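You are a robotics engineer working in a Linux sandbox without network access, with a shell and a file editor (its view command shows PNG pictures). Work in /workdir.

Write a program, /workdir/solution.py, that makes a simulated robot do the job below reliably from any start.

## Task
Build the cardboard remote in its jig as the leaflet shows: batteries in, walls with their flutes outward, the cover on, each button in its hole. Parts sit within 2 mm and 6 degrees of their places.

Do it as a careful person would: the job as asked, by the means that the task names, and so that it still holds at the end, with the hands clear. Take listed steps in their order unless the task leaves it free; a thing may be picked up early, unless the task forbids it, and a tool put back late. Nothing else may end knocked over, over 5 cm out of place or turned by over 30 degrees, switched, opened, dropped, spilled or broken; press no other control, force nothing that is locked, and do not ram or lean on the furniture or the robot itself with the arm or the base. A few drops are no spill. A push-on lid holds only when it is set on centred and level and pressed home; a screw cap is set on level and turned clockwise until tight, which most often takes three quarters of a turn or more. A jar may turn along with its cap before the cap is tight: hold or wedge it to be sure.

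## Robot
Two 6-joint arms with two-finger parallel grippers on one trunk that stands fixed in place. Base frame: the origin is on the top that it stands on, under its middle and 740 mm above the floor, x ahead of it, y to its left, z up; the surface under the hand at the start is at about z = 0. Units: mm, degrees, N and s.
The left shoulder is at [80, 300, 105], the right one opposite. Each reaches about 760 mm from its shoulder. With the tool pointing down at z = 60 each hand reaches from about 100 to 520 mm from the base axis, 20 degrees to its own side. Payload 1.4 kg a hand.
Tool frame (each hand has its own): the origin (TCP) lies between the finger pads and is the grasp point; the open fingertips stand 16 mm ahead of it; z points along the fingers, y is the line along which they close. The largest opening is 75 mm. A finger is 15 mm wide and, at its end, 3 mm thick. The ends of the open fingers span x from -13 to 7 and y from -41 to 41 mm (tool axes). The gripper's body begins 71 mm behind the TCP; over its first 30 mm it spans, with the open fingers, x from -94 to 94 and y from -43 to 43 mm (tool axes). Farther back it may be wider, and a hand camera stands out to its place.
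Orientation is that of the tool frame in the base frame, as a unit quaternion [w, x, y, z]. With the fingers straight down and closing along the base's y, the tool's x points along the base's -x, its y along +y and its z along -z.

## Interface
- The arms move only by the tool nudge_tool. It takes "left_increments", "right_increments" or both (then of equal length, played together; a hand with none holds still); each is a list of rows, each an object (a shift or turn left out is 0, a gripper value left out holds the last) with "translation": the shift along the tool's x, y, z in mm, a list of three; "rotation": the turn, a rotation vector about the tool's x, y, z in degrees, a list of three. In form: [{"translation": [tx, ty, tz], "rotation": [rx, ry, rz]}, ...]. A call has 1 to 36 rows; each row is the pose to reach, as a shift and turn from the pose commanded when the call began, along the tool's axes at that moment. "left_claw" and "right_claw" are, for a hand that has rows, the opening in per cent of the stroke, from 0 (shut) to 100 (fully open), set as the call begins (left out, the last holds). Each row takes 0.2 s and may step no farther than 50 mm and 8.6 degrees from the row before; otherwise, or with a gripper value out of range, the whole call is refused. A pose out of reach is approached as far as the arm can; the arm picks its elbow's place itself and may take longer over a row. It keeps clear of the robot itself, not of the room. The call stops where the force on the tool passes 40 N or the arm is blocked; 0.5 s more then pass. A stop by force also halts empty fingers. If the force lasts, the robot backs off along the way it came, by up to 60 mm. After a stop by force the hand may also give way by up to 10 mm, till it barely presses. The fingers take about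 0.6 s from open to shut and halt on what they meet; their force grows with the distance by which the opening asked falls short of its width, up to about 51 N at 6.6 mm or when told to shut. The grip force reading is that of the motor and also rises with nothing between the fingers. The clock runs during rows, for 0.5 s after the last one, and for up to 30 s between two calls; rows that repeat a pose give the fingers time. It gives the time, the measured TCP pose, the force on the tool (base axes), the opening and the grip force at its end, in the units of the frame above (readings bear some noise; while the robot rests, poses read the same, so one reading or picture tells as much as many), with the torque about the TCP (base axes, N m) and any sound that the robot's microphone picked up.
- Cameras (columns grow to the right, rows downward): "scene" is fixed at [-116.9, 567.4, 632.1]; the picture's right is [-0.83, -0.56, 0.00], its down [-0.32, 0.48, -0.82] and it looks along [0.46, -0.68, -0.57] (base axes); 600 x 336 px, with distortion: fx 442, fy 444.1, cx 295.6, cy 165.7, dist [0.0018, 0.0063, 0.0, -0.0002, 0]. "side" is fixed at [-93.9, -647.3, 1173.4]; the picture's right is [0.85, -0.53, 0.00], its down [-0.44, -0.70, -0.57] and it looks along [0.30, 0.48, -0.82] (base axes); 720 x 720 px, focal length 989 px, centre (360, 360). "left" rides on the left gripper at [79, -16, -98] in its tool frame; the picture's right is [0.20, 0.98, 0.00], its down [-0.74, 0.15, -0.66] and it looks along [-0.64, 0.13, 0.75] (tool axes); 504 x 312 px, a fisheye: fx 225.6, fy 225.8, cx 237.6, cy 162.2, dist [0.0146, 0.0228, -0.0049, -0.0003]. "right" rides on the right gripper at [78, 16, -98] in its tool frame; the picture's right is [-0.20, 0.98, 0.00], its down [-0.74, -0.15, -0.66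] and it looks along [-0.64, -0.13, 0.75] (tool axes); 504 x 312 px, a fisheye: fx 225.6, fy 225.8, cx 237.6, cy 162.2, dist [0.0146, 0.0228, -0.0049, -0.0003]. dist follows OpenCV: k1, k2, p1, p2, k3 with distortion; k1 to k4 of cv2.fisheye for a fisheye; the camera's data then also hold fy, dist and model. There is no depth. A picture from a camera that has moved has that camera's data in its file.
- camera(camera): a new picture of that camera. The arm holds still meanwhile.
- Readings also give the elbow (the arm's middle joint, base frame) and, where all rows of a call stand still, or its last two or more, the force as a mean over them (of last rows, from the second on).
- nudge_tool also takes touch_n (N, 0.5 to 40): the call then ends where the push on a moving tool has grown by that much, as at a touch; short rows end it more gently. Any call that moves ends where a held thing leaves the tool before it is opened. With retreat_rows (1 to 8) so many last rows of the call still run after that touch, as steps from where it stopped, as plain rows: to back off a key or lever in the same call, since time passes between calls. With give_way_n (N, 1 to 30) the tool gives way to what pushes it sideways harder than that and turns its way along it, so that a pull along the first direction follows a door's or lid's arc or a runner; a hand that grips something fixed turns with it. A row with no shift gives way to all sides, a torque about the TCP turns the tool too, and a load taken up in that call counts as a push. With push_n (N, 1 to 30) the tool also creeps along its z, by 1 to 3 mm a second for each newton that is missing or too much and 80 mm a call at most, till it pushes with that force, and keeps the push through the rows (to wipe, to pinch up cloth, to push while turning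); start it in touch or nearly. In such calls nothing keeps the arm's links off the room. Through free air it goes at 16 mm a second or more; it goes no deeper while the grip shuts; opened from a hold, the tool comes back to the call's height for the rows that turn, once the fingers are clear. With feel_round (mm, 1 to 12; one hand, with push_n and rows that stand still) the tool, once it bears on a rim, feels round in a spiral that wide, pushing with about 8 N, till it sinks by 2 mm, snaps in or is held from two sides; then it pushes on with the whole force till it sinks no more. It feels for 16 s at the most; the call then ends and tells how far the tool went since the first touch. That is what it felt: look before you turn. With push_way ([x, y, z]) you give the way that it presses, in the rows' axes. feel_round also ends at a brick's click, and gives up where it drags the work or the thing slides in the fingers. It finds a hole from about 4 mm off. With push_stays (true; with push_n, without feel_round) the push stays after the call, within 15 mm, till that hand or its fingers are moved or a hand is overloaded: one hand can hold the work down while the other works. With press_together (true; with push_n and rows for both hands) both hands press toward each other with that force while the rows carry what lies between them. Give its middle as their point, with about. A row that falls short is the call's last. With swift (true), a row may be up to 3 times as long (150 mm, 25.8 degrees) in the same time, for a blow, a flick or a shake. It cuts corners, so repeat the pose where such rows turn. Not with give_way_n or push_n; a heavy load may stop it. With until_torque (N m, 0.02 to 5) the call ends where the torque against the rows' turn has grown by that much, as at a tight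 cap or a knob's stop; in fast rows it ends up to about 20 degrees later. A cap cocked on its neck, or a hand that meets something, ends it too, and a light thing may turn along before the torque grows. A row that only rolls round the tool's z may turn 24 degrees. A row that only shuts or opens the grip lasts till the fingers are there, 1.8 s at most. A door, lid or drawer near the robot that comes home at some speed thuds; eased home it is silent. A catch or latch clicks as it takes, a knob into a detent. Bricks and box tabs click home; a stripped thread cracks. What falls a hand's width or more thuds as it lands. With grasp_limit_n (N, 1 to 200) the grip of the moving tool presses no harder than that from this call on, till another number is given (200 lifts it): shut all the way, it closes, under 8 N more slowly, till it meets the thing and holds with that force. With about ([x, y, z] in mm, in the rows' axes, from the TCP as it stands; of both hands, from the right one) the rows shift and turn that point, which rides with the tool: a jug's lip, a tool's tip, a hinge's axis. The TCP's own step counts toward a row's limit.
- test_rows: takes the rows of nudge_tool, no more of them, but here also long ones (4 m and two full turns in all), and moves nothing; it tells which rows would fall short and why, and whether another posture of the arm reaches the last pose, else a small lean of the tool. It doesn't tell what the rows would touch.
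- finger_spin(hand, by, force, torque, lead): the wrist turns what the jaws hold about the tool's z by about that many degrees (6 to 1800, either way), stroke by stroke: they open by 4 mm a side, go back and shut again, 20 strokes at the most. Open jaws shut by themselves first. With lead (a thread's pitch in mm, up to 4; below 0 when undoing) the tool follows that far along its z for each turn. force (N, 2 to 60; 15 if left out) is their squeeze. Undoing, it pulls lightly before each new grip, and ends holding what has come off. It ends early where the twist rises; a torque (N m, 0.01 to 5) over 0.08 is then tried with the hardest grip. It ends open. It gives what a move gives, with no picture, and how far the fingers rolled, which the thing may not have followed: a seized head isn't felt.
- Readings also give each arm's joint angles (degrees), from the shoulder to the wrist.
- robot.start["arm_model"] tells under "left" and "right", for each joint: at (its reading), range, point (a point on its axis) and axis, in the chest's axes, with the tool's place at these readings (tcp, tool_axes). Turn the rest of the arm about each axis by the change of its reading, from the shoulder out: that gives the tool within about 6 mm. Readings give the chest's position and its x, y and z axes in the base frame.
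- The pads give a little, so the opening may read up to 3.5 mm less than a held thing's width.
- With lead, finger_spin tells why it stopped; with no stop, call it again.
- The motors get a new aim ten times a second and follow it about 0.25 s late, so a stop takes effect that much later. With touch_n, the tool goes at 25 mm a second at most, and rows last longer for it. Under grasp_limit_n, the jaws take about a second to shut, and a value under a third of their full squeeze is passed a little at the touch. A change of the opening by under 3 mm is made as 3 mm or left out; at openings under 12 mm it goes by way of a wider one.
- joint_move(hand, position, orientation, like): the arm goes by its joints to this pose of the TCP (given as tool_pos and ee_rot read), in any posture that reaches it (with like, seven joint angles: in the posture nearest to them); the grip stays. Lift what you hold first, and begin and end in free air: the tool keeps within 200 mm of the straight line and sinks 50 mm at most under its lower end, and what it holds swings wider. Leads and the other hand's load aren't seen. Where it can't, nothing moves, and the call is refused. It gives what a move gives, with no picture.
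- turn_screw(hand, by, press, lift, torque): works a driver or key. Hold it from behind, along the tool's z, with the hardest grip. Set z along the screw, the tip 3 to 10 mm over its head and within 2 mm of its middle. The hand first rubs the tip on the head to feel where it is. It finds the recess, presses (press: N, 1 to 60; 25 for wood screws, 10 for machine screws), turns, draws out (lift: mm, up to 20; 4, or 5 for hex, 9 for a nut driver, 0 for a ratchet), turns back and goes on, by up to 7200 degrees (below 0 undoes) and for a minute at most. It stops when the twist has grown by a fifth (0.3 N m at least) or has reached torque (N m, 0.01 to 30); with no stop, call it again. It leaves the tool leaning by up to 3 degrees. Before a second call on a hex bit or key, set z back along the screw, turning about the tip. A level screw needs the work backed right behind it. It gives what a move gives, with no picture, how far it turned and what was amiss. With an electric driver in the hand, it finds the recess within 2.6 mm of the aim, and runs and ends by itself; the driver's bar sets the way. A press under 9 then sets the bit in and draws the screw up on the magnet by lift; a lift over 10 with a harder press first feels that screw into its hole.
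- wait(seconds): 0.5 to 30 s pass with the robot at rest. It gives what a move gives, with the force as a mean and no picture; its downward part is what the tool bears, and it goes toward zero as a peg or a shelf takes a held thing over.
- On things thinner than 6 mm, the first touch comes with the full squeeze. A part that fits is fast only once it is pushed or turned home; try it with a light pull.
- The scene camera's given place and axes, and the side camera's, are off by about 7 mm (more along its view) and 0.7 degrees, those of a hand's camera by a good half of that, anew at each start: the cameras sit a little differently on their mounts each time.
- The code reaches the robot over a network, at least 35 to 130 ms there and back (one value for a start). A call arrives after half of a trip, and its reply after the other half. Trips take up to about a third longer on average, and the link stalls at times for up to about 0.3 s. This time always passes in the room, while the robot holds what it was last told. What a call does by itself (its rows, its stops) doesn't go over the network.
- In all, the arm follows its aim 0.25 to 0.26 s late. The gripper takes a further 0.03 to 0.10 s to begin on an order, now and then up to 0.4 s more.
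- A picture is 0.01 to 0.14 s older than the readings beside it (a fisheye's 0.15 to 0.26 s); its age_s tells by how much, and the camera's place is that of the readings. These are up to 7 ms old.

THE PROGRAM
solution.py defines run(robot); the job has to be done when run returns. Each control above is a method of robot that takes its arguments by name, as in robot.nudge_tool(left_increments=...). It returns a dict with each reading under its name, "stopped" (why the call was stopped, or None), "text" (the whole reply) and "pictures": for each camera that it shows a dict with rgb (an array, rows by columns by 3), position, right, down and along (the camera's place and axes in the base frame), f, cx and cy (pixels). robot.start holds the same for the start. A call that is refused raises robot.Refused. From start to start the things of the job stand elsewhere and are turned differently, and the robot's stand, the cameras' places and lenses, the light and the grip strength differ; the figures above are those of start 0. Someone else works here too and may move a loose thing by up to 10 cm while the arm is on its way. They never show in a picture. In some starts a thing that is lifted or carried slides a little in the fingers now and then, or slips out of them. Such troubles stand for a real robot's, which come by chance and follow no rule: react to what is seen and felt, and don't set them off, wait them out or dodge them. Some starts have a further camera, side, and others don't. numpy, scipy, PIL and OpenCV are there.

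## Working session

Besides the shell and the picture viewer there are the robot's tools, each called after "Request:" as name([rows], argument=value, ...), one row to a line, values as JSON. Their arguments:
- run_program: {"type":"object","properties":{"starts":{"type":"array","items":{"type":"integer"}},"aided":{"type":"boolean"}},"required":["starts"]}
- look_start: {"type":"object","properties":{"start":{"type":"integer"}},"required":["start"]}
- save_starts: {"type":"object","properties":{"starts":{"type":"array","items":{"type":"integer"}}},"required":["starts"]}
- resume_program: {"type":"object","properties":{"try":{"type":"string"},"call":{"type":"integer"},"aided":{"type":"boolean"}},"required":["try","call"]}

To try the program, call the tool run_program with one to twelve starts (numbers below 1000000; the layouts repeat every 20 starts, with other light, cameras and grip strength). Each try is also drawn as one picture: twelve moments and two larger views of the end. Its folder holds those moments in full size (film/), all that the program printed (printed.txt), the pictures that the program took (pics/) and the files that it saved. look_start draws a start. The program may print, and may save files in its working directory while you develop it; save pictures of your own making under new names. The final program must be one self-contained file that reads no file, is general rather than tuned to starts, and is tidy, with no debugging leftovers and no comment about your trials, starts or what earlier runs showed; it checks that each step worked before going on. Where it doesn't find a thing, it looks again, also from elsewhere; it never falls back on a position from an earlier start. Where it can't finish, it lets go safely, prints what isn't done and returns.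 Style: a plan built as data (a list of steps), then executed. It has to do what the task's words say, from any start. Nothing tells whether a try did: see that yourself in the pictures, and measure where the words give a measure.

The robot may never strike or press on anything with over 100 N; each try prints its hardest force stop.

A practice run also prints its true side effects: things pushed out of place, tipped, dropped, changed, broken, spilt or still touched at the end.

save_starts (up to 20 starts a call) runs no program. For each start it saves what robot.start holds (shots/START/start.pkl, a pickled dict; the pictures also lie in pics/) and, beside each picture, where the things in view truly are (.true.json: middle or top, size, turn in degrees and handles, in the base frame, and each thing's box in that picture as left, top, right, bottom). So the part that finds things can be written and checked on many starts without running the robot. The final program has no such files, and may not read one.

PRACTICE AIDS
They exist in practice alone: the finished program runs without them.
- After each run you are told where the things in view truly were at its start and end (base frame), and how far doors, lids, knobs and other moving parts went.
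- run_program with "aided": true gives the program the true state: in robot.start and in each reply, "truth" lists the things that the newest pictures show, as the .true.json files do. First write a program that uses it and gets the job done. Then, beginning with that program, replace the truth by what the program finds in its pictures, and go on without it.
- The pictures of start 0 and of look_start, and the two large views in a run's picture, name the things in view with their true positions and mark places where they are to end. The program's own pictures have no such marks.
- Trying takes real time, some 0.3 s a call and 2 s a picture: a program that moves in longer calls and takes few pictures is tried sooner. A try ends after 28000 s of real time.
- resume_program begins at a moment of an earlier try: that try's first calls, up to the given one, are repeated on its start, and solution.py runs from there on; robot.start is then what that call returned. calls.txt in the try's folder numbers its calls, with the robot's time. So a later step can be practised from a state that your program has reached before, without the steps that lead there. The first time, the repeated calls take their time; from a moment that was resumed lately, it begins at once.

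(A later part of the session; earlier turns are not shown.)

View /workdir/tmp/a.png

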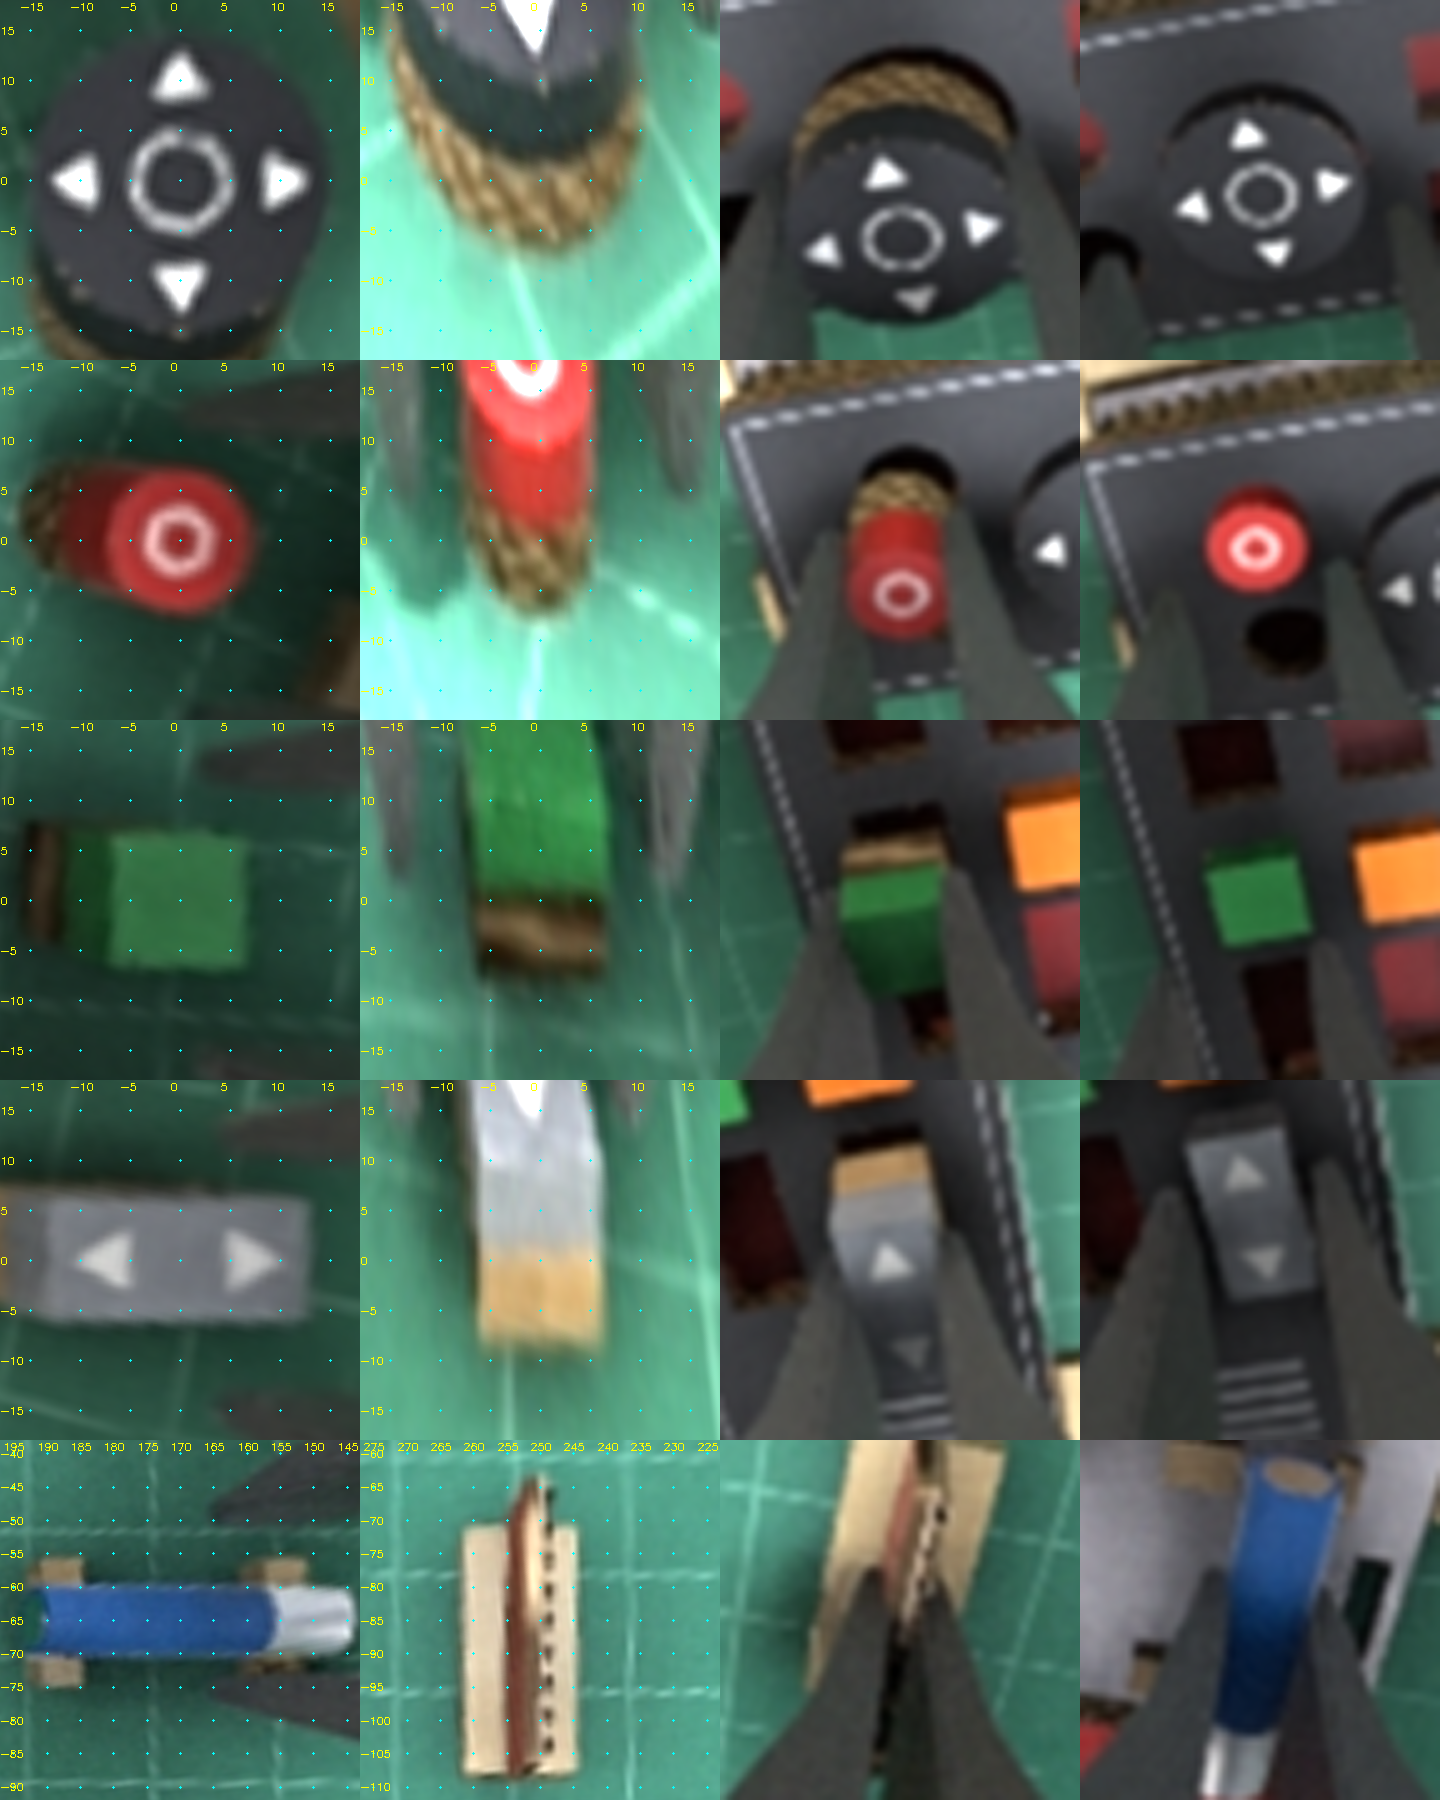

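```bash
cd /workdir && ls -la . src exp tmp && cat src/10_head.py src/20_view.py
```

```text
.:
total 76
drwxr-xr-x  9 agent agent  4096 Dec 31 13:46 .
drwxr-xr-x 22 root  root   4096 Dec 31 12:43 ..
drwxr-xr-x  2 agent agent  4096 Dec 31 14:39 exp
drwxr-xr-x  2 agent agent  4096 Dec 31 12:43 pics
drwxr-xr-x 21 agent agent  4096 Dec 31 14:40 runs
drwxr-xr-x 22 agent agent  4096 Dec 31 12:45 shots
-rw-r--r--  1 agent agent 33025 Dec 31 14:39 solution.py
drwxr-xr-x  2 agent agent  4096 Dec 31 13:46 src
drwxr-xr-x  3 agent agent  4096 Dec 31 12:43 start0
drwxr-xr-x  2 agent agent  4096 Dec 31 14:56 tmp

exp:
total 40
drwxr-xr-x 2 agent agent 4096 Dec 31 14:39 .
drwxr-xr-x 9 agent agent 4096 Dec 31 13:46 ..
-rw-r--r-- 1 agent agent 2808 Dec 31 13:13 base.py
-rw-r--r-- 1 agent agent 1561 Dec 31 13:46 devlog.py
-rw-r--r-- 1 agent agent 2738 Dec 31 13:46 e1.py
-rw-r--r-- 1 agent agent 5641 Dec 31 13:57 e2.py
-rw-r--r-- 1 agent agent 3220 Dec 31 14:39 e3.py
-rw-r--r-- 1 agent agent 4946 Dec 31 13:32 vis.py

src:
total 40
drwxr-xr-x 2 agent agent  4096 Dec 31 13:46 .
drwxr-xr-x 9 agent agent  4096 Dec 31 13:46 ..
-rw-r--r-- 1 agent agent  2312 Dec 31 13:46 10_head.py
-rw-r--r-- 1 agent agent 13902 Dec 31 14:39 20_view.py
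-rw-r--r-- 1 agent agent 12030 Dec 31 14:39 40_arm.py

tmp:
total 74312
drwxr-xr-x 2 agent agent     4096 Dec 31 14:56 .
drwxr-xr-x 9 agent agent     4096 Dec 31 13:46 ..
-rw-r--r-- 1 agent agent  2373998 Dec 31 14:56 a.png
-rw-r--r-- 1 agent agent   949454 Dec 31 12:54 b.png
-rw-r--r-- 1 agent agent     3014 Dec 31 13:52 ba.py
-rw-r--r-- 1 agent agent 15983677 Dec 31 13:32 cams3.pkl
-rw-r--r-- 1 agent agent 20107842 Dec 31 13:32 cams6.pkl
-rw-r--r-- 1 agent agent 20107994 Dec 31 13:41 cams6b.pkl
-rw-r--r-- 1 agent agent    60004 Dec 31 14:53 col.pkl
-rw-r--r-- 1 agent agent     2965 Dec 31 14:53 col.py
-rw-r--r-- 1 agent agent      206 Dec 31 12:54 crop.py
-rw-r--r-- 1 agent agent     3168 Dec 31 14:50 dv.py
-rw-r--r-- 1 agent agent     2446 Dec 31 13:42 fing.pkl
-rw-r--r-- 1 agent agent     4312 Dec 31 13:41 fing.py
-rw-r--r-- 1 agent agent      794 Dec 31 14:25 hist.py
-rw-r--r-- 1 agent agent      906 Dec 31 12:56 odd.py
-rw-r--r-- 1 agent agent      699 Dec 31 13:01 sheet.py
-rw-r--r-- 1 agent agent  3204835 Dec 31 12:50 side0.png
-rw-r--r-- 1 agent agent  3318507 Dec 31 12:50 side12.png
-rw-r--r-- 1 agent agent  3203098 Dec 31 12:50 side16.png
-rw-r--r-- 1 agent agent  3377935 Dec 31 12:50 side4.png
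-rw-r--r-- 1 agent agent  3237073 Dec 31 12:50 side8.png
-rw-r--r-- 1 agent agent      216 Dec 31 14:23 sv.py
-rw-r--r-- 1 agent agent      197 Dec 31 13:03 t1.py
-rw-r--r-- 1 agent agent     1023 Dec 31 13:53 t10.py
-rw-r--r-- 1 agent agent     1547 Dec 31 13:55 t11.py
-rw-r--r-- 1 agent agent      377 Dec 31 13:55 t12.py
-rw-r--r-- 1 agent agent      956 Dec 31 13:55 t13.py
-rw-r--r-- 1 agent agent      547 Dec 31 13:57 t14.py
-rw-r--r-- 1 agent agent      470 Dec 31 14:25 t15.py
-rw-r--r-- 1 agent agent      540 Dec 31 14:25 t16.py
-rw-r--r-- 1 agent agent      637 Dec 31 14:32 t17.py
-rw-r--r-- 1 agent agent      609 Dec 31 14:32 t18.py
-rw-r--r-- 1 agent agent      786 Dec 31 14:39 t19.py
-rw-r--r-- 1 agent agent      654 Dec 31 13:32 t2.py
-rw-r--r-- 1 agent agent     1929 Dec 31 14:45 t20.py
-rw-r--r-- 1 agent agent      509 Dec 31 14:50 t21.py
-rw-r--r-- 1 agent agent     1034 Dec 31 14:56 t22.py
-rw-r--r-- 1 agent agent      954 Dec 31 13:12 t3.py
-rw-r--r-- 1 agent agent      704 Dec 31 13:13 t4.py
-rw-r--r-- 1 agent agent      777 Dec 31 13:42 t5.py
-rw-r--r-- 1 agent agent      703 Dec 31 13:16 t6.py
-rw-r--r-- 1 agent agent     1235 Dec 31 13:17 t7.py
-rw-r--r-- 1 agent agent     1670 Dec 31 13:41 t8.py
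-rw-r--r-- 1 agent agent      142 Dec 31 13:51 t9.py
"""Builds the cardboard remote in its jig.

Lengths are in mm and angles in degrees. Poses are 4 x 4 matrices. Unless said otherwise they are
given in the kit's frame: its origin is on the table under the jig's middle, x points toward the
leaflet and y toward the battery end. The grid on the cutting mat tells each hand camera where it
truly is in that frame, which the joints' readings alone do not.
"""
import itertools

import cv2
import numpy as np
from scipy import ndimage
from scipy.spatial.transform import Rotation

MAT_Z = 8.0
MAT_X = (-170.0, 130.0)
MAT_Y = (-350.0, 350.0)
GRID = 20.0
TIP = 16.0


class Trouble(Exception):
    """A step did not work out."""


# ---------------------------------------------------------------- poses

def pose(place=(0, 0, 0), turn=(0, 0, 0)):
    """The pose at a place, turned by a rotation vector."""
    result = np.eye(4)
    result[:3, :3] = cv2.Rodrigues(np.radians(np.asarray(turn, float)))[0]
    result[:3, 3] = place
    return result


def turn_of(matrix):
    return Rotation.from_matrix(matrix[:3, :3]).as_rotvec(degrees=True)


def inverse(frame):
    result = np.eye(4)
    result[:3, :3] = frame[:3, :3].T
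    result[:3, 3] = -frame[:3, :3].T @ frame[:3, 3]
    return result


def carry(frame, points):
    return np.asarray(points, float) @ frame[:3, :3].T + frame[:3, 3]


def moved(frame, shift=(0, 0, 0), turn=(0, 0, 0)):
    """The pose shifted, and turned about its own origin, along the outer frame's axes."""
    result = pose(turn=turn) @ frame
    result[:3, 3] = frame[:3, 3] + shift
    return result


def raised(frame, height):
    return moved(frame, (0, 0, height))


def gap(goal, frame):
    """The shift and turn that bring a pose to the goal, as moved takes them."""
    return np.r_[goal[:3, 3] - frame[:3, 3], turn_of(goal[:3, :3] @ frame[:3, :3].T)]


def tool_pose(place, yaw, lean=0.0):
    """Fingers down, the camera looking along the heading yaw, the fingers leaning that way."""
    return pose(place, (0, 0, yaw)) @ pose(turn=(0, 180 - lean, 0))


def heading(vector):
    return np.degrees(np.arctan2(vector[1], vector[0]))


def wrapped(angle, period=360.0):
    return (angle + period / 2) % period - period / 2


def unit(vectors):
    return vectors / (np.linalg.norm(vectors, axis=-1, keepdims=True) + 1e-12)


# ---------------------------------------------------------------- pictures

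def sample(image, pixels):
    """The image's values at these (column, row) places, of any array shape."""
    flat = np.asarray(pixels, np.float32).reshape(-1, 2)
    padded = np.zeros((-(-len(flat) // 1024) * 1024, 2), np.float32)
    padded[:len(flat)] = flat
    values = cv2.remap(image, padded.reshape(-1, 1024, 2), None, cv2.INTER_LINEAR,
                       borderMode=cv2.BORDER_REPLICATE)
    return values.reshape(len(padded), -1)[:len(flat)].reshape(pixels.shape[:-1] + image.shape[2:])


class View:
    """A hand camera's picture and the pose that it was taken from."""

    def __init__(self, picture, frame):
        self.rgb = np.asarray(picture["rgb"], np.float32)
        self.focal = np.array([picture["f"], picture.get("fy", picture["f"])], float)
        self.centre = np.array([picture["cx"], picture["cy"]], float)
        self.bend = np.r_[np.asarray(picture["dist"], float)[3::-1], 1.0]
        self.frame = frame
        self.on_grid = False

    @property
    def eye(self):
        return self.frame[:3, 3]

    def project(self, points):
        local = (np.asarray(points, float) - self.eye) @ self.frame[:3, :3]
        radius = np.hypot(local[..., 0], local[..., 1]) + 1e-12
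        angle = np.arctan2(radius, local[..., 2])
        scale = angle * np.polyval(self.bend, np.minimum(angle, 1.6) ** 2) / radius
        return local[..., :2] * scale[..., None] * self.focal + self.centre

    def rays(self, pixels):
        """Unit vectors through these pixels, in the camera's axes."""
        flat = (np.asarray(pixels, float) - self.centre) / self.focal
        radius = np.hypot(flat[..., 0], flat[..., 1]) + 1e-12
        angle = radius
        for _ in range(8):
            angle = radius / np.polyval(self.bend, angle ** 2)
        return np.concatenate([flat * (np.sin(angle) / radius)[..., None], np.cos(angle)[..., None]], -1)

    def ground(self, pixels, height):
        """Where the rays through these pixels meet the level plane at that height."""
        rays = self.rays(pixels) @ self.frame[:3, :3].T
        return self.eye + rays * ((height - self.eye[2]) / np.minimum(rays[..., 2:], -1e-3))

    def shows(self, pixels, margin=3):
        size = np.array(self.rgb.shape[1::-1])
        within = np.linalg.norm((pixels - self.centre) / self.focal, axis=-1) < 1.15 - margin / self.focal[0]
        return within & (pixels >= margin).all(-1) & (pixels < size - 1 - margin).all(-1)


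def mat_green(rgb):
    red, green, blue = np.moveaxis(rgb, -1, 0)
    return (green > 1.3 * red) & (green > 0.95 * blue) & (blue > 0.95 * red) & (green > 20)


def grid_points(view):
    """Points on the mat's lines: their rays, the normals of the lines' planes, and weights."""
    green = mat_green(cv2.GaussianBlur(view.rgb, (0, 0), 1.0))
    green = cv2.erode(green.astype(np.uint8), np.ones((5, 5), np.uint8)) > 0
    light = np.log(view.rgb.sum(2) + 30)
    dx, dy, dxx, dxy, dyy = (ndimage.gaussian_filter(light, 1.1, order=order, truncate=5)
                             for order in ((0, 1), (1, 0), (0, 2), (1, 1), (2, 0)))
    crest = green * np.maximum(-(dxx + dyy), 0)
    angle = 0.5 * np.arctan2(-cv2.GaussianBlur(2 * dxy * crest, (0, 0), 2.0),
                             -cv2.GaussianBlur((dxx - dyy) * crest, (0, 0), 2.0))
    nx, ny = np.cos(angle), np.sin(angle)
    curve = dxx * nx * nx + 2 * dxy * nx * ny + dyy * ny * ny
    offset = -(dx * nx + dy * ny) / np.minimum(curve, -1e-6)
    found = green & (curve < -0.012) & (np.abs(offset) < 0.55) & (np.abs(dxx + dyy - curve) < -0.5 * curve)
    across = np.stack([nx[found], ny[found]], 1)
    pixels = np.argwhere(found)[:, ::-1] + across * offset[found][:, None]
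    rays = view.rays(pixels)
    planes = unit(np.cross(rays, view.rays(pixels + 0.5 * across[:, ::-1] * (-1, 1))))
    steep = rays @ view.frame[2, :3] < -0.4
    return rays[steep], planes[steep], np.minimum(-curve[found][steep] / 0.04, 1.0)


def square_to_grid(planes, weights, frame):
    """The camera's pose turned so that the seen lines run along x and y."""
    for scale in (0.12, 0.08, 0.06, 0.05, 0.04, 0.04):
        normals = planes @ frame[:3, :3].T
        ways = np.eye(3)[(np.abs(normals[:, 1]) < np.abs(normals[:, 0])).astype(int)]
        error = (normals * ways).sum(1)
        slope = np.cross(normals, ways)
        weighted = slope.T * weights / (1 + (error / scale) ** 2) ** 2
        frame = moved(frame, turn=-np.degrees(np.linalg.solve(weighted @ slope + np.eye(3), weighted @ error)))
    return frame


def lock_to_grid(rays, planes, weights, frame, focal):
    """The nearest camera pose that lays the points on the grid, and how many of them lie on it."""
    rows = np.arange(len(rays))
    normals = planes @ frame[:3, :3].T
    axis = (np.abs(normals[:, 0]) < np.abs(normals[:, 1])).astype(int)
    weights = weights * (np.abs(normals[rows, 1 - axis]) < 0.2)
    ways = rays @ frame[:3, :3].T
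    heights = frame[2, 3] - MAT_Z + np.arange(-20.0, 21.0)
    waves = weights * ways[:, 2] ** 8 * np.exp(-2j * np.pi / GRID * heights[:, None] * ways[rows, axis] / ways[:, 2])
    sums = np.stack([waves[:, axis == a].sum(1) for a in (0, 1)], 1)
    best = np.abs(sums).sum(1).argmax()
    shift = wrapped(GRID / 2 - np.angle(sums[best]) / (2 * np.pi) * GRID - frame[:2, 3], GRID)
    frame = moved(frame, (*shift, heights[best] + MAT_Z - frame[2, 3]))
    for scale, power in zip((3, 3, 2.5, 2, 2, 1.5, 1.2, 1, 0.7, 0.5, 0.5, 0.5), (12, 10, 8, 6, 4, 3, 2, 1, 0, 0, 0, 0)):
        ways = rays @ frame[:3, :3].T
        start, height = frame[axis, 3], frame[2, 3] - MAT_Z
        lines = (np.floor((start - height * ways[rows, axis] / ways[:, 2]) / GRID) + 0.5) * GRID
        sheets, by_place = np.zeros_like(ways), np.zeros_like(ways)
        sheets[rows, axis], sheets[:, 2] = height, lines - start
        by_place[rows, axis], by_place[:, 2] = -ways[:, 2], ways[rows, axis]
        to_pixels = focal / np.linalg.norm(sheets, axis=1)
        error = (sheets * ways).sum(1) * to_pixels
        slope = np.hstack([by_place, np.radians(np.cross(ways, sheets))]) * to_pixels[:, None]
        weighted = slope.T * weights * np.abs(ways[:, 2]) ** power / (1 + (error / scale) ** 2) ** 2
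        step = -np.linalg.solve(weighted @ slope + 1e-3 * np.eye(6), weighted @ error)
        frame = moved(frame, step[:3], step[3:])
    on_line = (np.abs(error) < 0.7) & (weights > 0)
    return frame, min(on_line[axis == 0].sum(), on_line[axis == 1].sum()), on_line.sum() / max((weights > 0).sum(), 1)


def place_by_grid(view, yaws=(0,)):
    """Corrects the view's pose by the mat's grid, up to whole squares, if enough of it shows."""
    rays, planes, weights = grid_points(view)
    if len(rays) < 200:
        return
    starts = [square_to_grid(planes, weights, moved(view.frame, turn=(0, 0, yaw))) for yaw in yaws]
    best = 0.62
    for start in starts + [view.frame]:
        frame, count, share = lock_to_grid(rays, planes, weights, start, view.focal[0])
        if count > 80 and share > best:
            view.frame, view.on_grid, best = frame, True, share
        if best > 0.85:
            break


def place_on_mat(view):
    """Shifts a view that is locked to the grid by whole squares, so that mat and red pad lie right, if it can tell."""
    xs, ys = np.meshgrid(np.arange(-400, 401, 10.0), np.arange(-400, 401, 10.0))
    cells = np.stack([xs.ravel(), ys.ravel()], 1) + np.round(view.eye[:2] / 10) * 10 + 5
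    pixels = view.project(np.c_[cells, np.full(len(cells), MAT_Z)])
    seen = view.shows(pixels) & (sample(view.clear, pixels) > 0.5)
    cells, rgb = cells[seen], sample(cv2.GaussianBlur(view.rgb, (0, 0), 1.0), pixels[seen])
    green = mat_green(rgb)
    red = (rgb[:, 0] > 2.0 * rgb[:, 1]) & (rgb[:, 0] > 50)
    scores = {}
    for shift in itertools.product(np.arange(-240, 241, GRID), np.arange(-400, 401, GRID)):
        x, y = (cells + shift).T
        mat = (x > MAT_X[0]) & (x < MAT_X[1]) & (y > MAT_Y[0]) & (y < MAT_Y[1])
        base = (np.abs(x) < 30) & (np.abs(y) < 110)
        scores[shift] = (2 * (green & mat & ~base).sum() - (~green & mat & ~base).sum() + (red & base).sum())
    rival, shift = sorted(scores, key=scores.get)[-2:]
    sure = scores[shift] > max(green.sum(), 150, scores[rival] + 25)
    if sure:
        view.frame = moved(view.frame, (*shift, 0))
    return sure


# ---------------------------------------------------------------- the hand as its camera sees it

MOUNTS = {"left": pose((78.7, -16.2, -97.85), (-34.335, -27.958, 74.71)),
          "right": pose((78.7, 16.2, -97.85), (-29.505, -36.24, 96.81))}

# A finger's outline in the tool's frame, y counted from its pad: the back edge, the tip, the outer front edge.
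FINGER_OUTLINE = np.array([
    (-47.0, 2.09, -30.0), (-35.3, 1.3, -17.0), (-22.4, 0.34, -3.0), (-13.72, 0.06, 7.0), (-4.8, 0.0, 16.07),
    (5.31, 0.05, 16.03), (6.07, 2.48, 16.0), (5.95, 4.64, 5.0), (5.67, 6.69, -6.13), (6.12, 8.37, -13.81),
    (5.84, 14.66, -28.0), (5.96, 20.49, -42.17)])
# Its sections: z, the back edge's x, the pad's y and the outer face's y.
FINGER_SECTIONS = np.array([(16, -5, 0, 2.6), (5, -16, 0, 4.7), (-14, -33, 1, 8.5), (-30, -47, 2, 15.5),
                            (-48, -78, 3, 24), (-71, -94, 3, 30)], float)
FINGER_FRONT = 6.0


def finger_points(width, step):
    """Points along both fingers' outlines, the outlines' directions there, and each point's side."""
    points, ways, sides = [], [], []
    for side in (1, -1):
        corners = (FINGER_OUTLINE + (0, width / 2, 0)) * (1, side, 1)
        for start, end in zip(corners[:-1], corners[1:]):
            count = max(2, int(np.linalg.norm(end - start) / step))
            points += [start + (end - start) * (k + 0.5) / count for k in range(count)]
            ways += [unit(end - start)] * count
            sides += [side] * count
    return np.array(points), np.array(ways), np.array(sides)


def edge_normals(view, points, ways):
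    pixels = view.project(points)
    return pixels, unit(view.project(points + 0.1 * ways) - pixels)[..., ::-1] * (1, -1)


def peak_offsets(strength, preference, offsets):
    """For each row, the offset of the peak that is preferred most, and its strength."""
    inner = strength[:, 2:-2]
    is_peak = (inner >= strength[:, 1:-3]) & (inner > strength[:, 3:-1])
    score = np.where(is_peak, preference[:, 2:-2], -np.inf)
    rows, best = np.arange(len(strength)), score.argmax(1) + 2
    before, top, after = (strength[rows, best + k] for k in (-2, 0, 2))
    shift = np.clip(0.5 * (before - after) / np.minimum(before - 2 * top + after, -1e-9), -0.5, 0.5)
    return offsets[best] + 2 * (offsets[1] - offsets[0]) * shift, top * is_peak.any(1)


def find_mount(hand, shots):
    """The camera's pose on the hand, from (picture, opening) pairs, and the share of outline that fits."""
    views = [View(picture, MOUNTS[hand]) for picture, _ in shots]
    greys = [cv2.GaussianBlur(view.rgb.max(2), (0, 0), 0.6) for view in views]
    outlines = [finger_points(width, 1.5) for _, width in shots]

    def outline(index, change):
        points, ways, sides = outlines[index]
        views[index].frame = moved(MOUNTS[hand], change[:3], change[3:])
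        pixels, normals = edge_normals(views[index], points, ways)
        return pixels, normals * sides[:, None]

    change = np.zeros(6)
    for spacing in (2.0, 1.0):
        shifts = spacing * np.array(list(itertools.product(range(-6, 7), repeat=3)))
        score = np.zeros(len(shifts))
        for index, grey in enumerate(greys):
            light = np.log(cv2.GaussianBlur(grey, (0, 0), 1.5) + 20)
            normals = outline(index, change)[1]
            pixels = views[index].project(outlines[index][0] - shifts[:, None])
            score += np.minimum(sample(light, pixels + 2.5 * normals) - sample(light, pixels - 2.5 * normals), 0.5).sum(1)
        change[:3] += shifts[score.argmax()]
    prior = np.array([4, 4, 4, 0.25, 0.25, 0.25]) ** -2.0
    for reach in (4, 3, 2, 2, 2):
        offsets = np.arange(-reach - 2, reach + 2.01, 0.25)
        normal, pull, fits = np.diag(prior), -prior * change, []
        for index, grey in enumerate(greys):
            pixels, normals = outline(index, change)
            profile = sample(grey, pixels[:, None] + normals[:, None] * offsets[:, None])
            rise = profile[:, 12:-4] - profile[:, 4:-12]
            error, strength = peak_offsets(rise, rise / (profile[:, :-16] + 15), offsets[8:-8])
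            slope = np.stack([((outline(index, change + 0.01 * e)[0] - pixels) * normals).sum(1) / 0.01
                              for e in np.eye(6)], 1)
            weighted = slope.T * (strength > 10) / (1 + (4 * error / reach) ** 2) ** 2 / 0.4 ** 2
            normal, pull = normal + weighted @ slope, pull + weighted @ error
            fits.append((strength > 10) & (np.abs(error) < 0.6))
        change += np.linalg.solve(normal, pull)
    return moved(MOUNTS[hand], change[:3], change[3:]), np.concatenate(fits).mean()


def finger_pieces(width):
    """Both fingers as convex pieces, each given by its corners in the tool's frame."""
    rings = [[(x, y + width / 2, z) for x in (back, FINGER_FRONT) for y in (pad, outer)]
             for z, back, pad, outer in FINGER_SECTIONS]
    return [np.array(lower + upper) * (1, side, 1) for side in (1, -1) for lower, upper in zip(rings[:-1], rings[1:])]


def clear_of_hand(view, tool, width):
    """A mask of the pixels that the hand does not cover."""
    mask = np.ones(view.rgb.shape[:2], np.uint8)
    palm = np.array(list(itertools.product((-60, 8), np.linspace(-70, 70, 9), (-62, -90))))
    for corners in finger_pieces(width) + [palm]:
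        cv2.fillConvexPoly(mask, cv2.convexHull(np.round(view.project(carry(tool, corners))).astype(np.int32)), 0)
    return cv2.erode(mask, np.ones((3, 3), np.uint8)).astype(np.float32)
```

```bash
cd /workdir && cat src/40_arm.py exp/devlog.py
```

```text
# ---------------------------------------------------------------- the arms

JOINTS = [0, 1, 3, 4, 5, 6]
# Swinging the joints' aims to and fro by this much frees them from their friction while the tool hardly moves.
SHAKE = np.array([0.6, 1.2, -1.1, 0.9, 0.8, 0.8])
BACKLASH = np.array([0.15, 0.04, 0.04, 0.06, 0.12, 0.15])
LOCAL_ERROR = 0.12


class Arm:
    """One arm: its kinematics, its commands, and a running estimate of how far its readings are off."""

    def __init__(self, robot, hand):
        self.robot, self.hand = robot, hand
        self.side = 1 if hand == "left" else -1
        model = robot.start["arm_model"][hand]
        chest = np.array(robot.start["chest position"], float)
        self.rest = np.array(model["at"], float)[JOINTS]
        self.limits = np.array(model["range"], float)[JOINTS]
        self.pivots = np.array(model["point"], float)[JOINTS] + chest
        self.axes = unit(np.array(model["axis"], float)[JOINTS])
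        self.rest_tool = pose(np.array(model["tcp"]) + chest, turn_of(np.array(model["tool_axes"]).T))
        self.mount = MOUNTS[hand]
        self.base = np.eye(4)
        # The joints' fixed offsets, their offsets near this posture, the links' sag, and the base's shift and yaw.
        self.errors = np.zeros(19)
        self.doubt = np.diag(np.r_[[1.5] * 6, [LOCAL_ERROR] * 6, [0.5] * 3, 15, 15, 1, 3] ** 2)
        self.seen_at = self.rest
        self.aim = None
        self.shaken = False
        self.note(robot.start)

    # -- kinematics, in the robot's base frame

    def forward(self, angles):
        """The tool's pose at these joint angles, and its change (shift, turn) per degree of each joint."""
        frame, axes, pivots = np.eye(4), [], []
        for axis, pivot, angle in zip(self.axes, self.pivots, angles - self.rest):
            axes.append(frame[:3, :3] @ axis)
            pivots.append(carry(frame, pivot))
            joint = pose(turn=axis * angle)
            joint[:3, 3] = pivot - joint[:3, :3] @ pivot
            frame = frame @ joint
        tool, axes = frame @ self.rest_tool, np.array(axes)
        return tool, np.vstack([np.radians(np.cross(axes, tool[:3, 3] - np.array(pivots))).T, axes.T])

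    def solve(self, goal, angles):
        """The joint angles near the given ones that put the tool at the goal, or None."""
        for _ in range(25):
            tool, slope = self.forward(angles)
            error = gap(goal, tool)
            if np.abs(error).max() < 2e-3:
                return angles
            step = np.linalg.solve(slope.T @ slope + 1e-4 * np.eye(6), slope.T @ error)
            angles = angles + step * min(1.0, 25 / np.abs(step).max())
        return None

    # -- true poses, in the kit's frame

    def offset_terms(self, angles):
        """How the first fifteen error terms add to each joint's angle."""
        upper, fore, hand = np.sin(np.radians(np.cumsum(angles[1:4])))
        sag = np.zeros((6, 3))
        sag[1:4] = np.diag([upper + 0.6 * fore + 0.2 * hand - 1, fore + 0.3 * hand - 1, hand])
        return np.hstack([np.eye(6), np.eye(6), sag])

    def true_base(self):
        return moved(self.base, self.errors[15:18], (0, 0, self.errors[18]))

    def tool_at(self, angles):
        return self.true_base() @ self.forward(angles + self.offset_terms(angles) @ self.errors[:15])[0]

    def angles_for(self, goal, near=None, margin=2.0):
        """The readings at which the tool truly is at the goal, or None if that is out of reach."""
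        local = inverse(self.true_base()) @ goal
        if near is None:
            near = self.rest.copy()
            bearing = heading(local[:3, 3] - 45 * local[:3, 0] - 165 * local[:3, 2] - self.pivots[0])
            near[0] = bearing * self.axes[0, 2]
            near[5] = wrapped(heading(-local[:3, 0]) - bearing) * np.sign(self.axes[5, 2])
        angles = self.solve(local, near)
        if angles is None:
            return None
        angles = angles - self.offset_terms(angles - self.errors[:6]) @ self.errors[:15]
        inside = (angles > self.limits[:, 0] + margin) & (angles < self.limits[:, 1] - margin)
        return angles if inside.all() and angles[2] > 18 + 4 * margin else None

    def learn(self, tool, loaded=False, squares=2):
        """Takes in a pose of the tool that the grid gave, and returns it shifted by the likeliest whole squares.

        It returns None for a pose that is too unlikely. A loaded arm bends, and teaches nothing.
        """
        keep = np.ones(19)
        keep[6:12] = np.exp(-np.linalg.norm(self.angles - self.seen_at) / 80)
        self.errors *= keep
        self.doubt = self.doubt * np.outer(keep, keep) + np.diag((1 - keep ** 2) * LOCAL_ERROR ** 2)
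        self.seen_at = self.angles
        expected, base = self.tool_at(self.angles), self.true_base()
        by_joint = np.kron(np.eye(2), base[:3, :3]) @ self.forward(self.angles)[1]
        by_yaw = np.r_[np.radians(np.cross((0, 0, 1), expected[:3, 3] - base[:3, 3])), 0, 0, 1]
        slope = np.c_[by_joint @ self.offset_terms(self.angles), np.eye(6)[:, :3], by_yaw]
        play = by_joint * BACKLASH * (0.4 if self.shaken else 1.0)
        spread = slope @ self.doubt @ slope.T + play @ play.T + np.diag([0.08] * 3 + [0.05] * 3) ** 2
        shifts = GRID * np.array([(x, y, 0, 0, 0, 0) for x, y in itertools.product(range(-squares, squares + 1), repeat=2)])
        news = gap(tool, expected) + shifts
        surprise = (news @ np.linalg.inv(spread + np.diag([1.5] * 3 + [0.5] * 3) ** 2) * news).sum(1)
        best = surprise.argmin()
        if surprise[best] > 30:
            return None
        if not loaded:
            gain = self.doubt @ slope.T @ np.linalg.inv(spread)
            self.errors += gain @ news[best]
            self.doubt -= gain @ slope @ self.doubt
        return moved(tool, shifts[best, :3])

    # -- sensing

    def note(self, reply):
        w, x, y, z = reply[self.hand + "_ee_rot"]
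        self.reading = pose(reply[self.hand + "_tool_pos"], Rotation.from_quat([x, y, z, w]).as_rotvec(degrees=True))
        coarse = np.array(reply[self.hand + "_joint angles"], float)[JOINTS]
        fine = self.solve(self.reading, coarse)
        self.angles = coarse if fine is None else fine
        self.width = float(reply[self.hand + "_gripper_width"])
        self.tool = self.tool_at(self.angles)

    def picture(self):
        return self.robot.camera(camera=self.hand)["pictures"][self.hand]

    def view_of(self, picture):
        view = View(picture, self.tool @ self.mount)
        view.clear = clear_of_hand(view, self.tool, self.width)
        view.width = self.width
        return view

    def look(self, loaded=False, wide=False):
        """A new view; it also tells where the tool truly is. In a wide one the mat's outline is used too."""
        view = self.view_of(self.picture())
        place_by_grid(view)
        squares = 0 if wide and view.on_grid and place_on_mat(view) else 2
        tool = self.learn(view.frame @ inverse(self.mount), loaded, squares) if view.on_grid else None
        view.on_grid = tool is not None
        view.tool = self.tool = tool if view.on_grid else self.tool
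        view.frame = view.tool @ self.mount
        return view

    # -- moving

    def take_aim(self):
        """Sets the commanded pose, from which all rows count, to a known one: the present reading."""
        angles = np.clip(self.angles, self.limits[:, 0] + 2, self.limits[:, 1] - 2)
        tool = self.forward(angles)[0]
        x, y, z, w = Rotation.from_matrix(tool[:3, :3]).as_quat()
        self.aim = angles
        try:
            self.note(self.robot.joint_move(hand=self.hand, position=tool[:3, 3].tolist(), orientation=[w, x, y, z],
                                            like=np.insert(angles, 2, 0.0).tolist()))
        except self.robot.Refused:
            self.aim = self.angles

    def play(self, path, opening=None, **options):
        """Goes through these joint angles, one a row."""
        if opening is not None:
            options[self.hand + "_claw"] = float(np.clip(opening / 0.75, 0, 100))
        for first in range(0, len(path), 36):
            back = inverse(self.forward(self.aim)[0])
            steps = [back @ self.forward(angles)[0] for angles in path[first:first + 36]]
            options[self.hand + "_increments"] = [
                {"translation": step[:3, 3].tolist(), "rotation": turn_of(step).tolist()} for step in steps]
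            reply = self.robot.nudge_tool(**options)
            self.note(reply)
            self.aim, options = path[first + len(steps) - 1], {}
            if reply["stopped"]:
                self.take_aim()
                raise Trouble(f"the {self.hand} arm was stopped: {reply['stopped']}")

    def through(self, goals, start=None):
        """The joint angles for these poses, one after the other."""
        path = [self.aim if start is None else start]
        for goal in goals:
            path.append(self.angles_for(goal, path[-1], margin=0.5))
            if path[-1] is None:
                raise Trouble(f"the {self.hand} arm does not reach that far")
        return path[1:]

    def line(self, goal, stride, start=None):
        """Joint angles along the straight way to the goal, a stride apart."""
        origin = self.tool_at(self.aim if start is None else start)
        way = gap(goal, origin)
        count = int(max(np.linalg.norm(way[:3]) / stride, np.linalg.norm(way[3:]) / min(7.5, 1.5 * stride))) + 1
        return self.through([moved(origin, share * way[:3], share * way[3:])
                             for share in np.arange(1, count + 1) / count], start)

    def swing(self, goal, stride, start=None):
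        """Joint angles on an even way to the goal, on which the tool does not sink below its ends."""
        first, last = self.aim if start is None else start, self.angles_for(goal, margin=0.5)
        if last is None:
            raise Trouble(f"the {self.hand} arm does not reach that far")
        heights = np.linspace(self.tool_at(first)[2, 3], goal[2, 3], 41)
        fine = np.linspace(first, last, 41)
        for angles, height in zip(fine[1:-1], heights[1:-1]):
            angles[1] += (height - self.tool_at(angles)[2, 3]) / self.forward(angles)[1][2, 1]
        tools = [self.forward(angles)[0] for angles in fine]
        steps = np.array([gap(after, before) for before, after in zip(tools[:-1], tools[1:])])
        rows = np.r_[0, np.maximum(np.linalg.norm(steps[:, :3], axis=1) / stride,
                                   np.linalg.norm(steps[:, 3:], axis=1) / 7.5).cumsum()]
        count = int(rows[-1]) + 3
        speeds = np.minimum(np.minimum(np.arange(1, count + 1), np.arange(count, 0, -1)), 3)
        marks = rows[-1] * speeds.cumsum() / speeds.sum()
        return list(np.stack([np.interp(marks, rows, joint) for joint in fine.T], 1))

    def shaking(self, path, fade, strength=1.3):
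        """The path with a shake laid over it that dies away over so many further rows."""
        sizes = np.r_[np.full(len(path), strength), np.linspace(strength, 0.5, fade), 0.0]
        path = list(path) + [path[-1]] * (fade + 1)
        return [np.clip(angles + SHAKE * size * (-1) ** row, self.limits[:, 0] + 0.3, self.limits[:, 1] - 0.3)
                for row, (angles, size) in enumerate(zip(path, sizes))]

    def glide(self, goal, stride=20.0, fade=0, opening=None):
        """Goes straight to the goal; with fade it then shakes itself to rest there."""
        path = self.line(goal, stride)
        self.play(path + (self.shaking(path[-1:], fade) if fade else []), opening)
        self.shaken = fade > 0

    def creep(self, goal, stride=1.0, fade=8):
        """Goes slowly and exactly to the goal, shaking all the way."""
        self.play(self.shaking(self.line(goal, stride), fade))
        self.shaken = True

    def set_fingers(self, opening, force=None):
        options = {} if force is None else {"grasp_limit_n": force}
        self.play([self.aim] * (2 if force is None else 5), opening, **options)


# ---- dev logging (not part of the final program)
import pickle, time, traceback
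np.set_printoptions(precision=2, suppress=True, linewidth=200)
LOG=[]; VIEWS=[]; TEXT=[]
def say(*a):
    TEXT.append(f'[{len(LOG)} v{len(VIEWS)-1} t{CLOCK[0]:.0f}] '+' '.join(str(x) for x in a))
CLOCK=[0]
class Spy:
    def __init__(s,r): s.r=r; s.start=r.start; s.Refused=r.Refused; s.truth=r.start.get('truth')
    def __getattr__(s,n):
        def f(**k):
            r=getattr(s.r,n)(**k); CLOCK[0]=r.get('t',CLOCK[0])
            LOG.append((n,{a:(len(b) if 'incr' in a else b) for a,b in k.items()},{a:b for a,b in r.items() if a not in('pictures','text')}))
            if r.get('truth'): s.truth=r['truth']
            extra=[f'{a}: {r[a]}' for a in r if a not in s.start and a not in('taken','truth') and 'joints allow' not in a and 'mean' not in a]
            if extra or r['stopped']: say('REPLY',n,r['stopped'],extra)
            return r
        return f
_look=Arm.look
def _spy_look(self,*a,**k):
    before=self.tool; v=_look(self,*a,**k)
    VIEWS.append(dict(hand=self.hand,rgb=v.rgb.astype(np.uint8),frame=v.frame,tool=v.tool,width=v.width,on_grid=v.on_grid,call=len(LOG),before=before,angles=self.angles,aim=self.aim,shaken=self.shaken,loaded=bool(a or k)))
    return v
Arm.look=_spy_look
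def dump():
    for v in VIEWS: v['png']=cv2.imencode('.png',v.pop('rgb'))[1]
    pickle.dump(LOG,open('log.pkl','wb')); open('say.txt','w').write('\n'.join(TEXT)+'\n')
    for i in range(0,len(VIEWS),40): pickle.dump(VIEWS[i:i+40],open(f'views{i//40:02d}.pkl','wb'))
```

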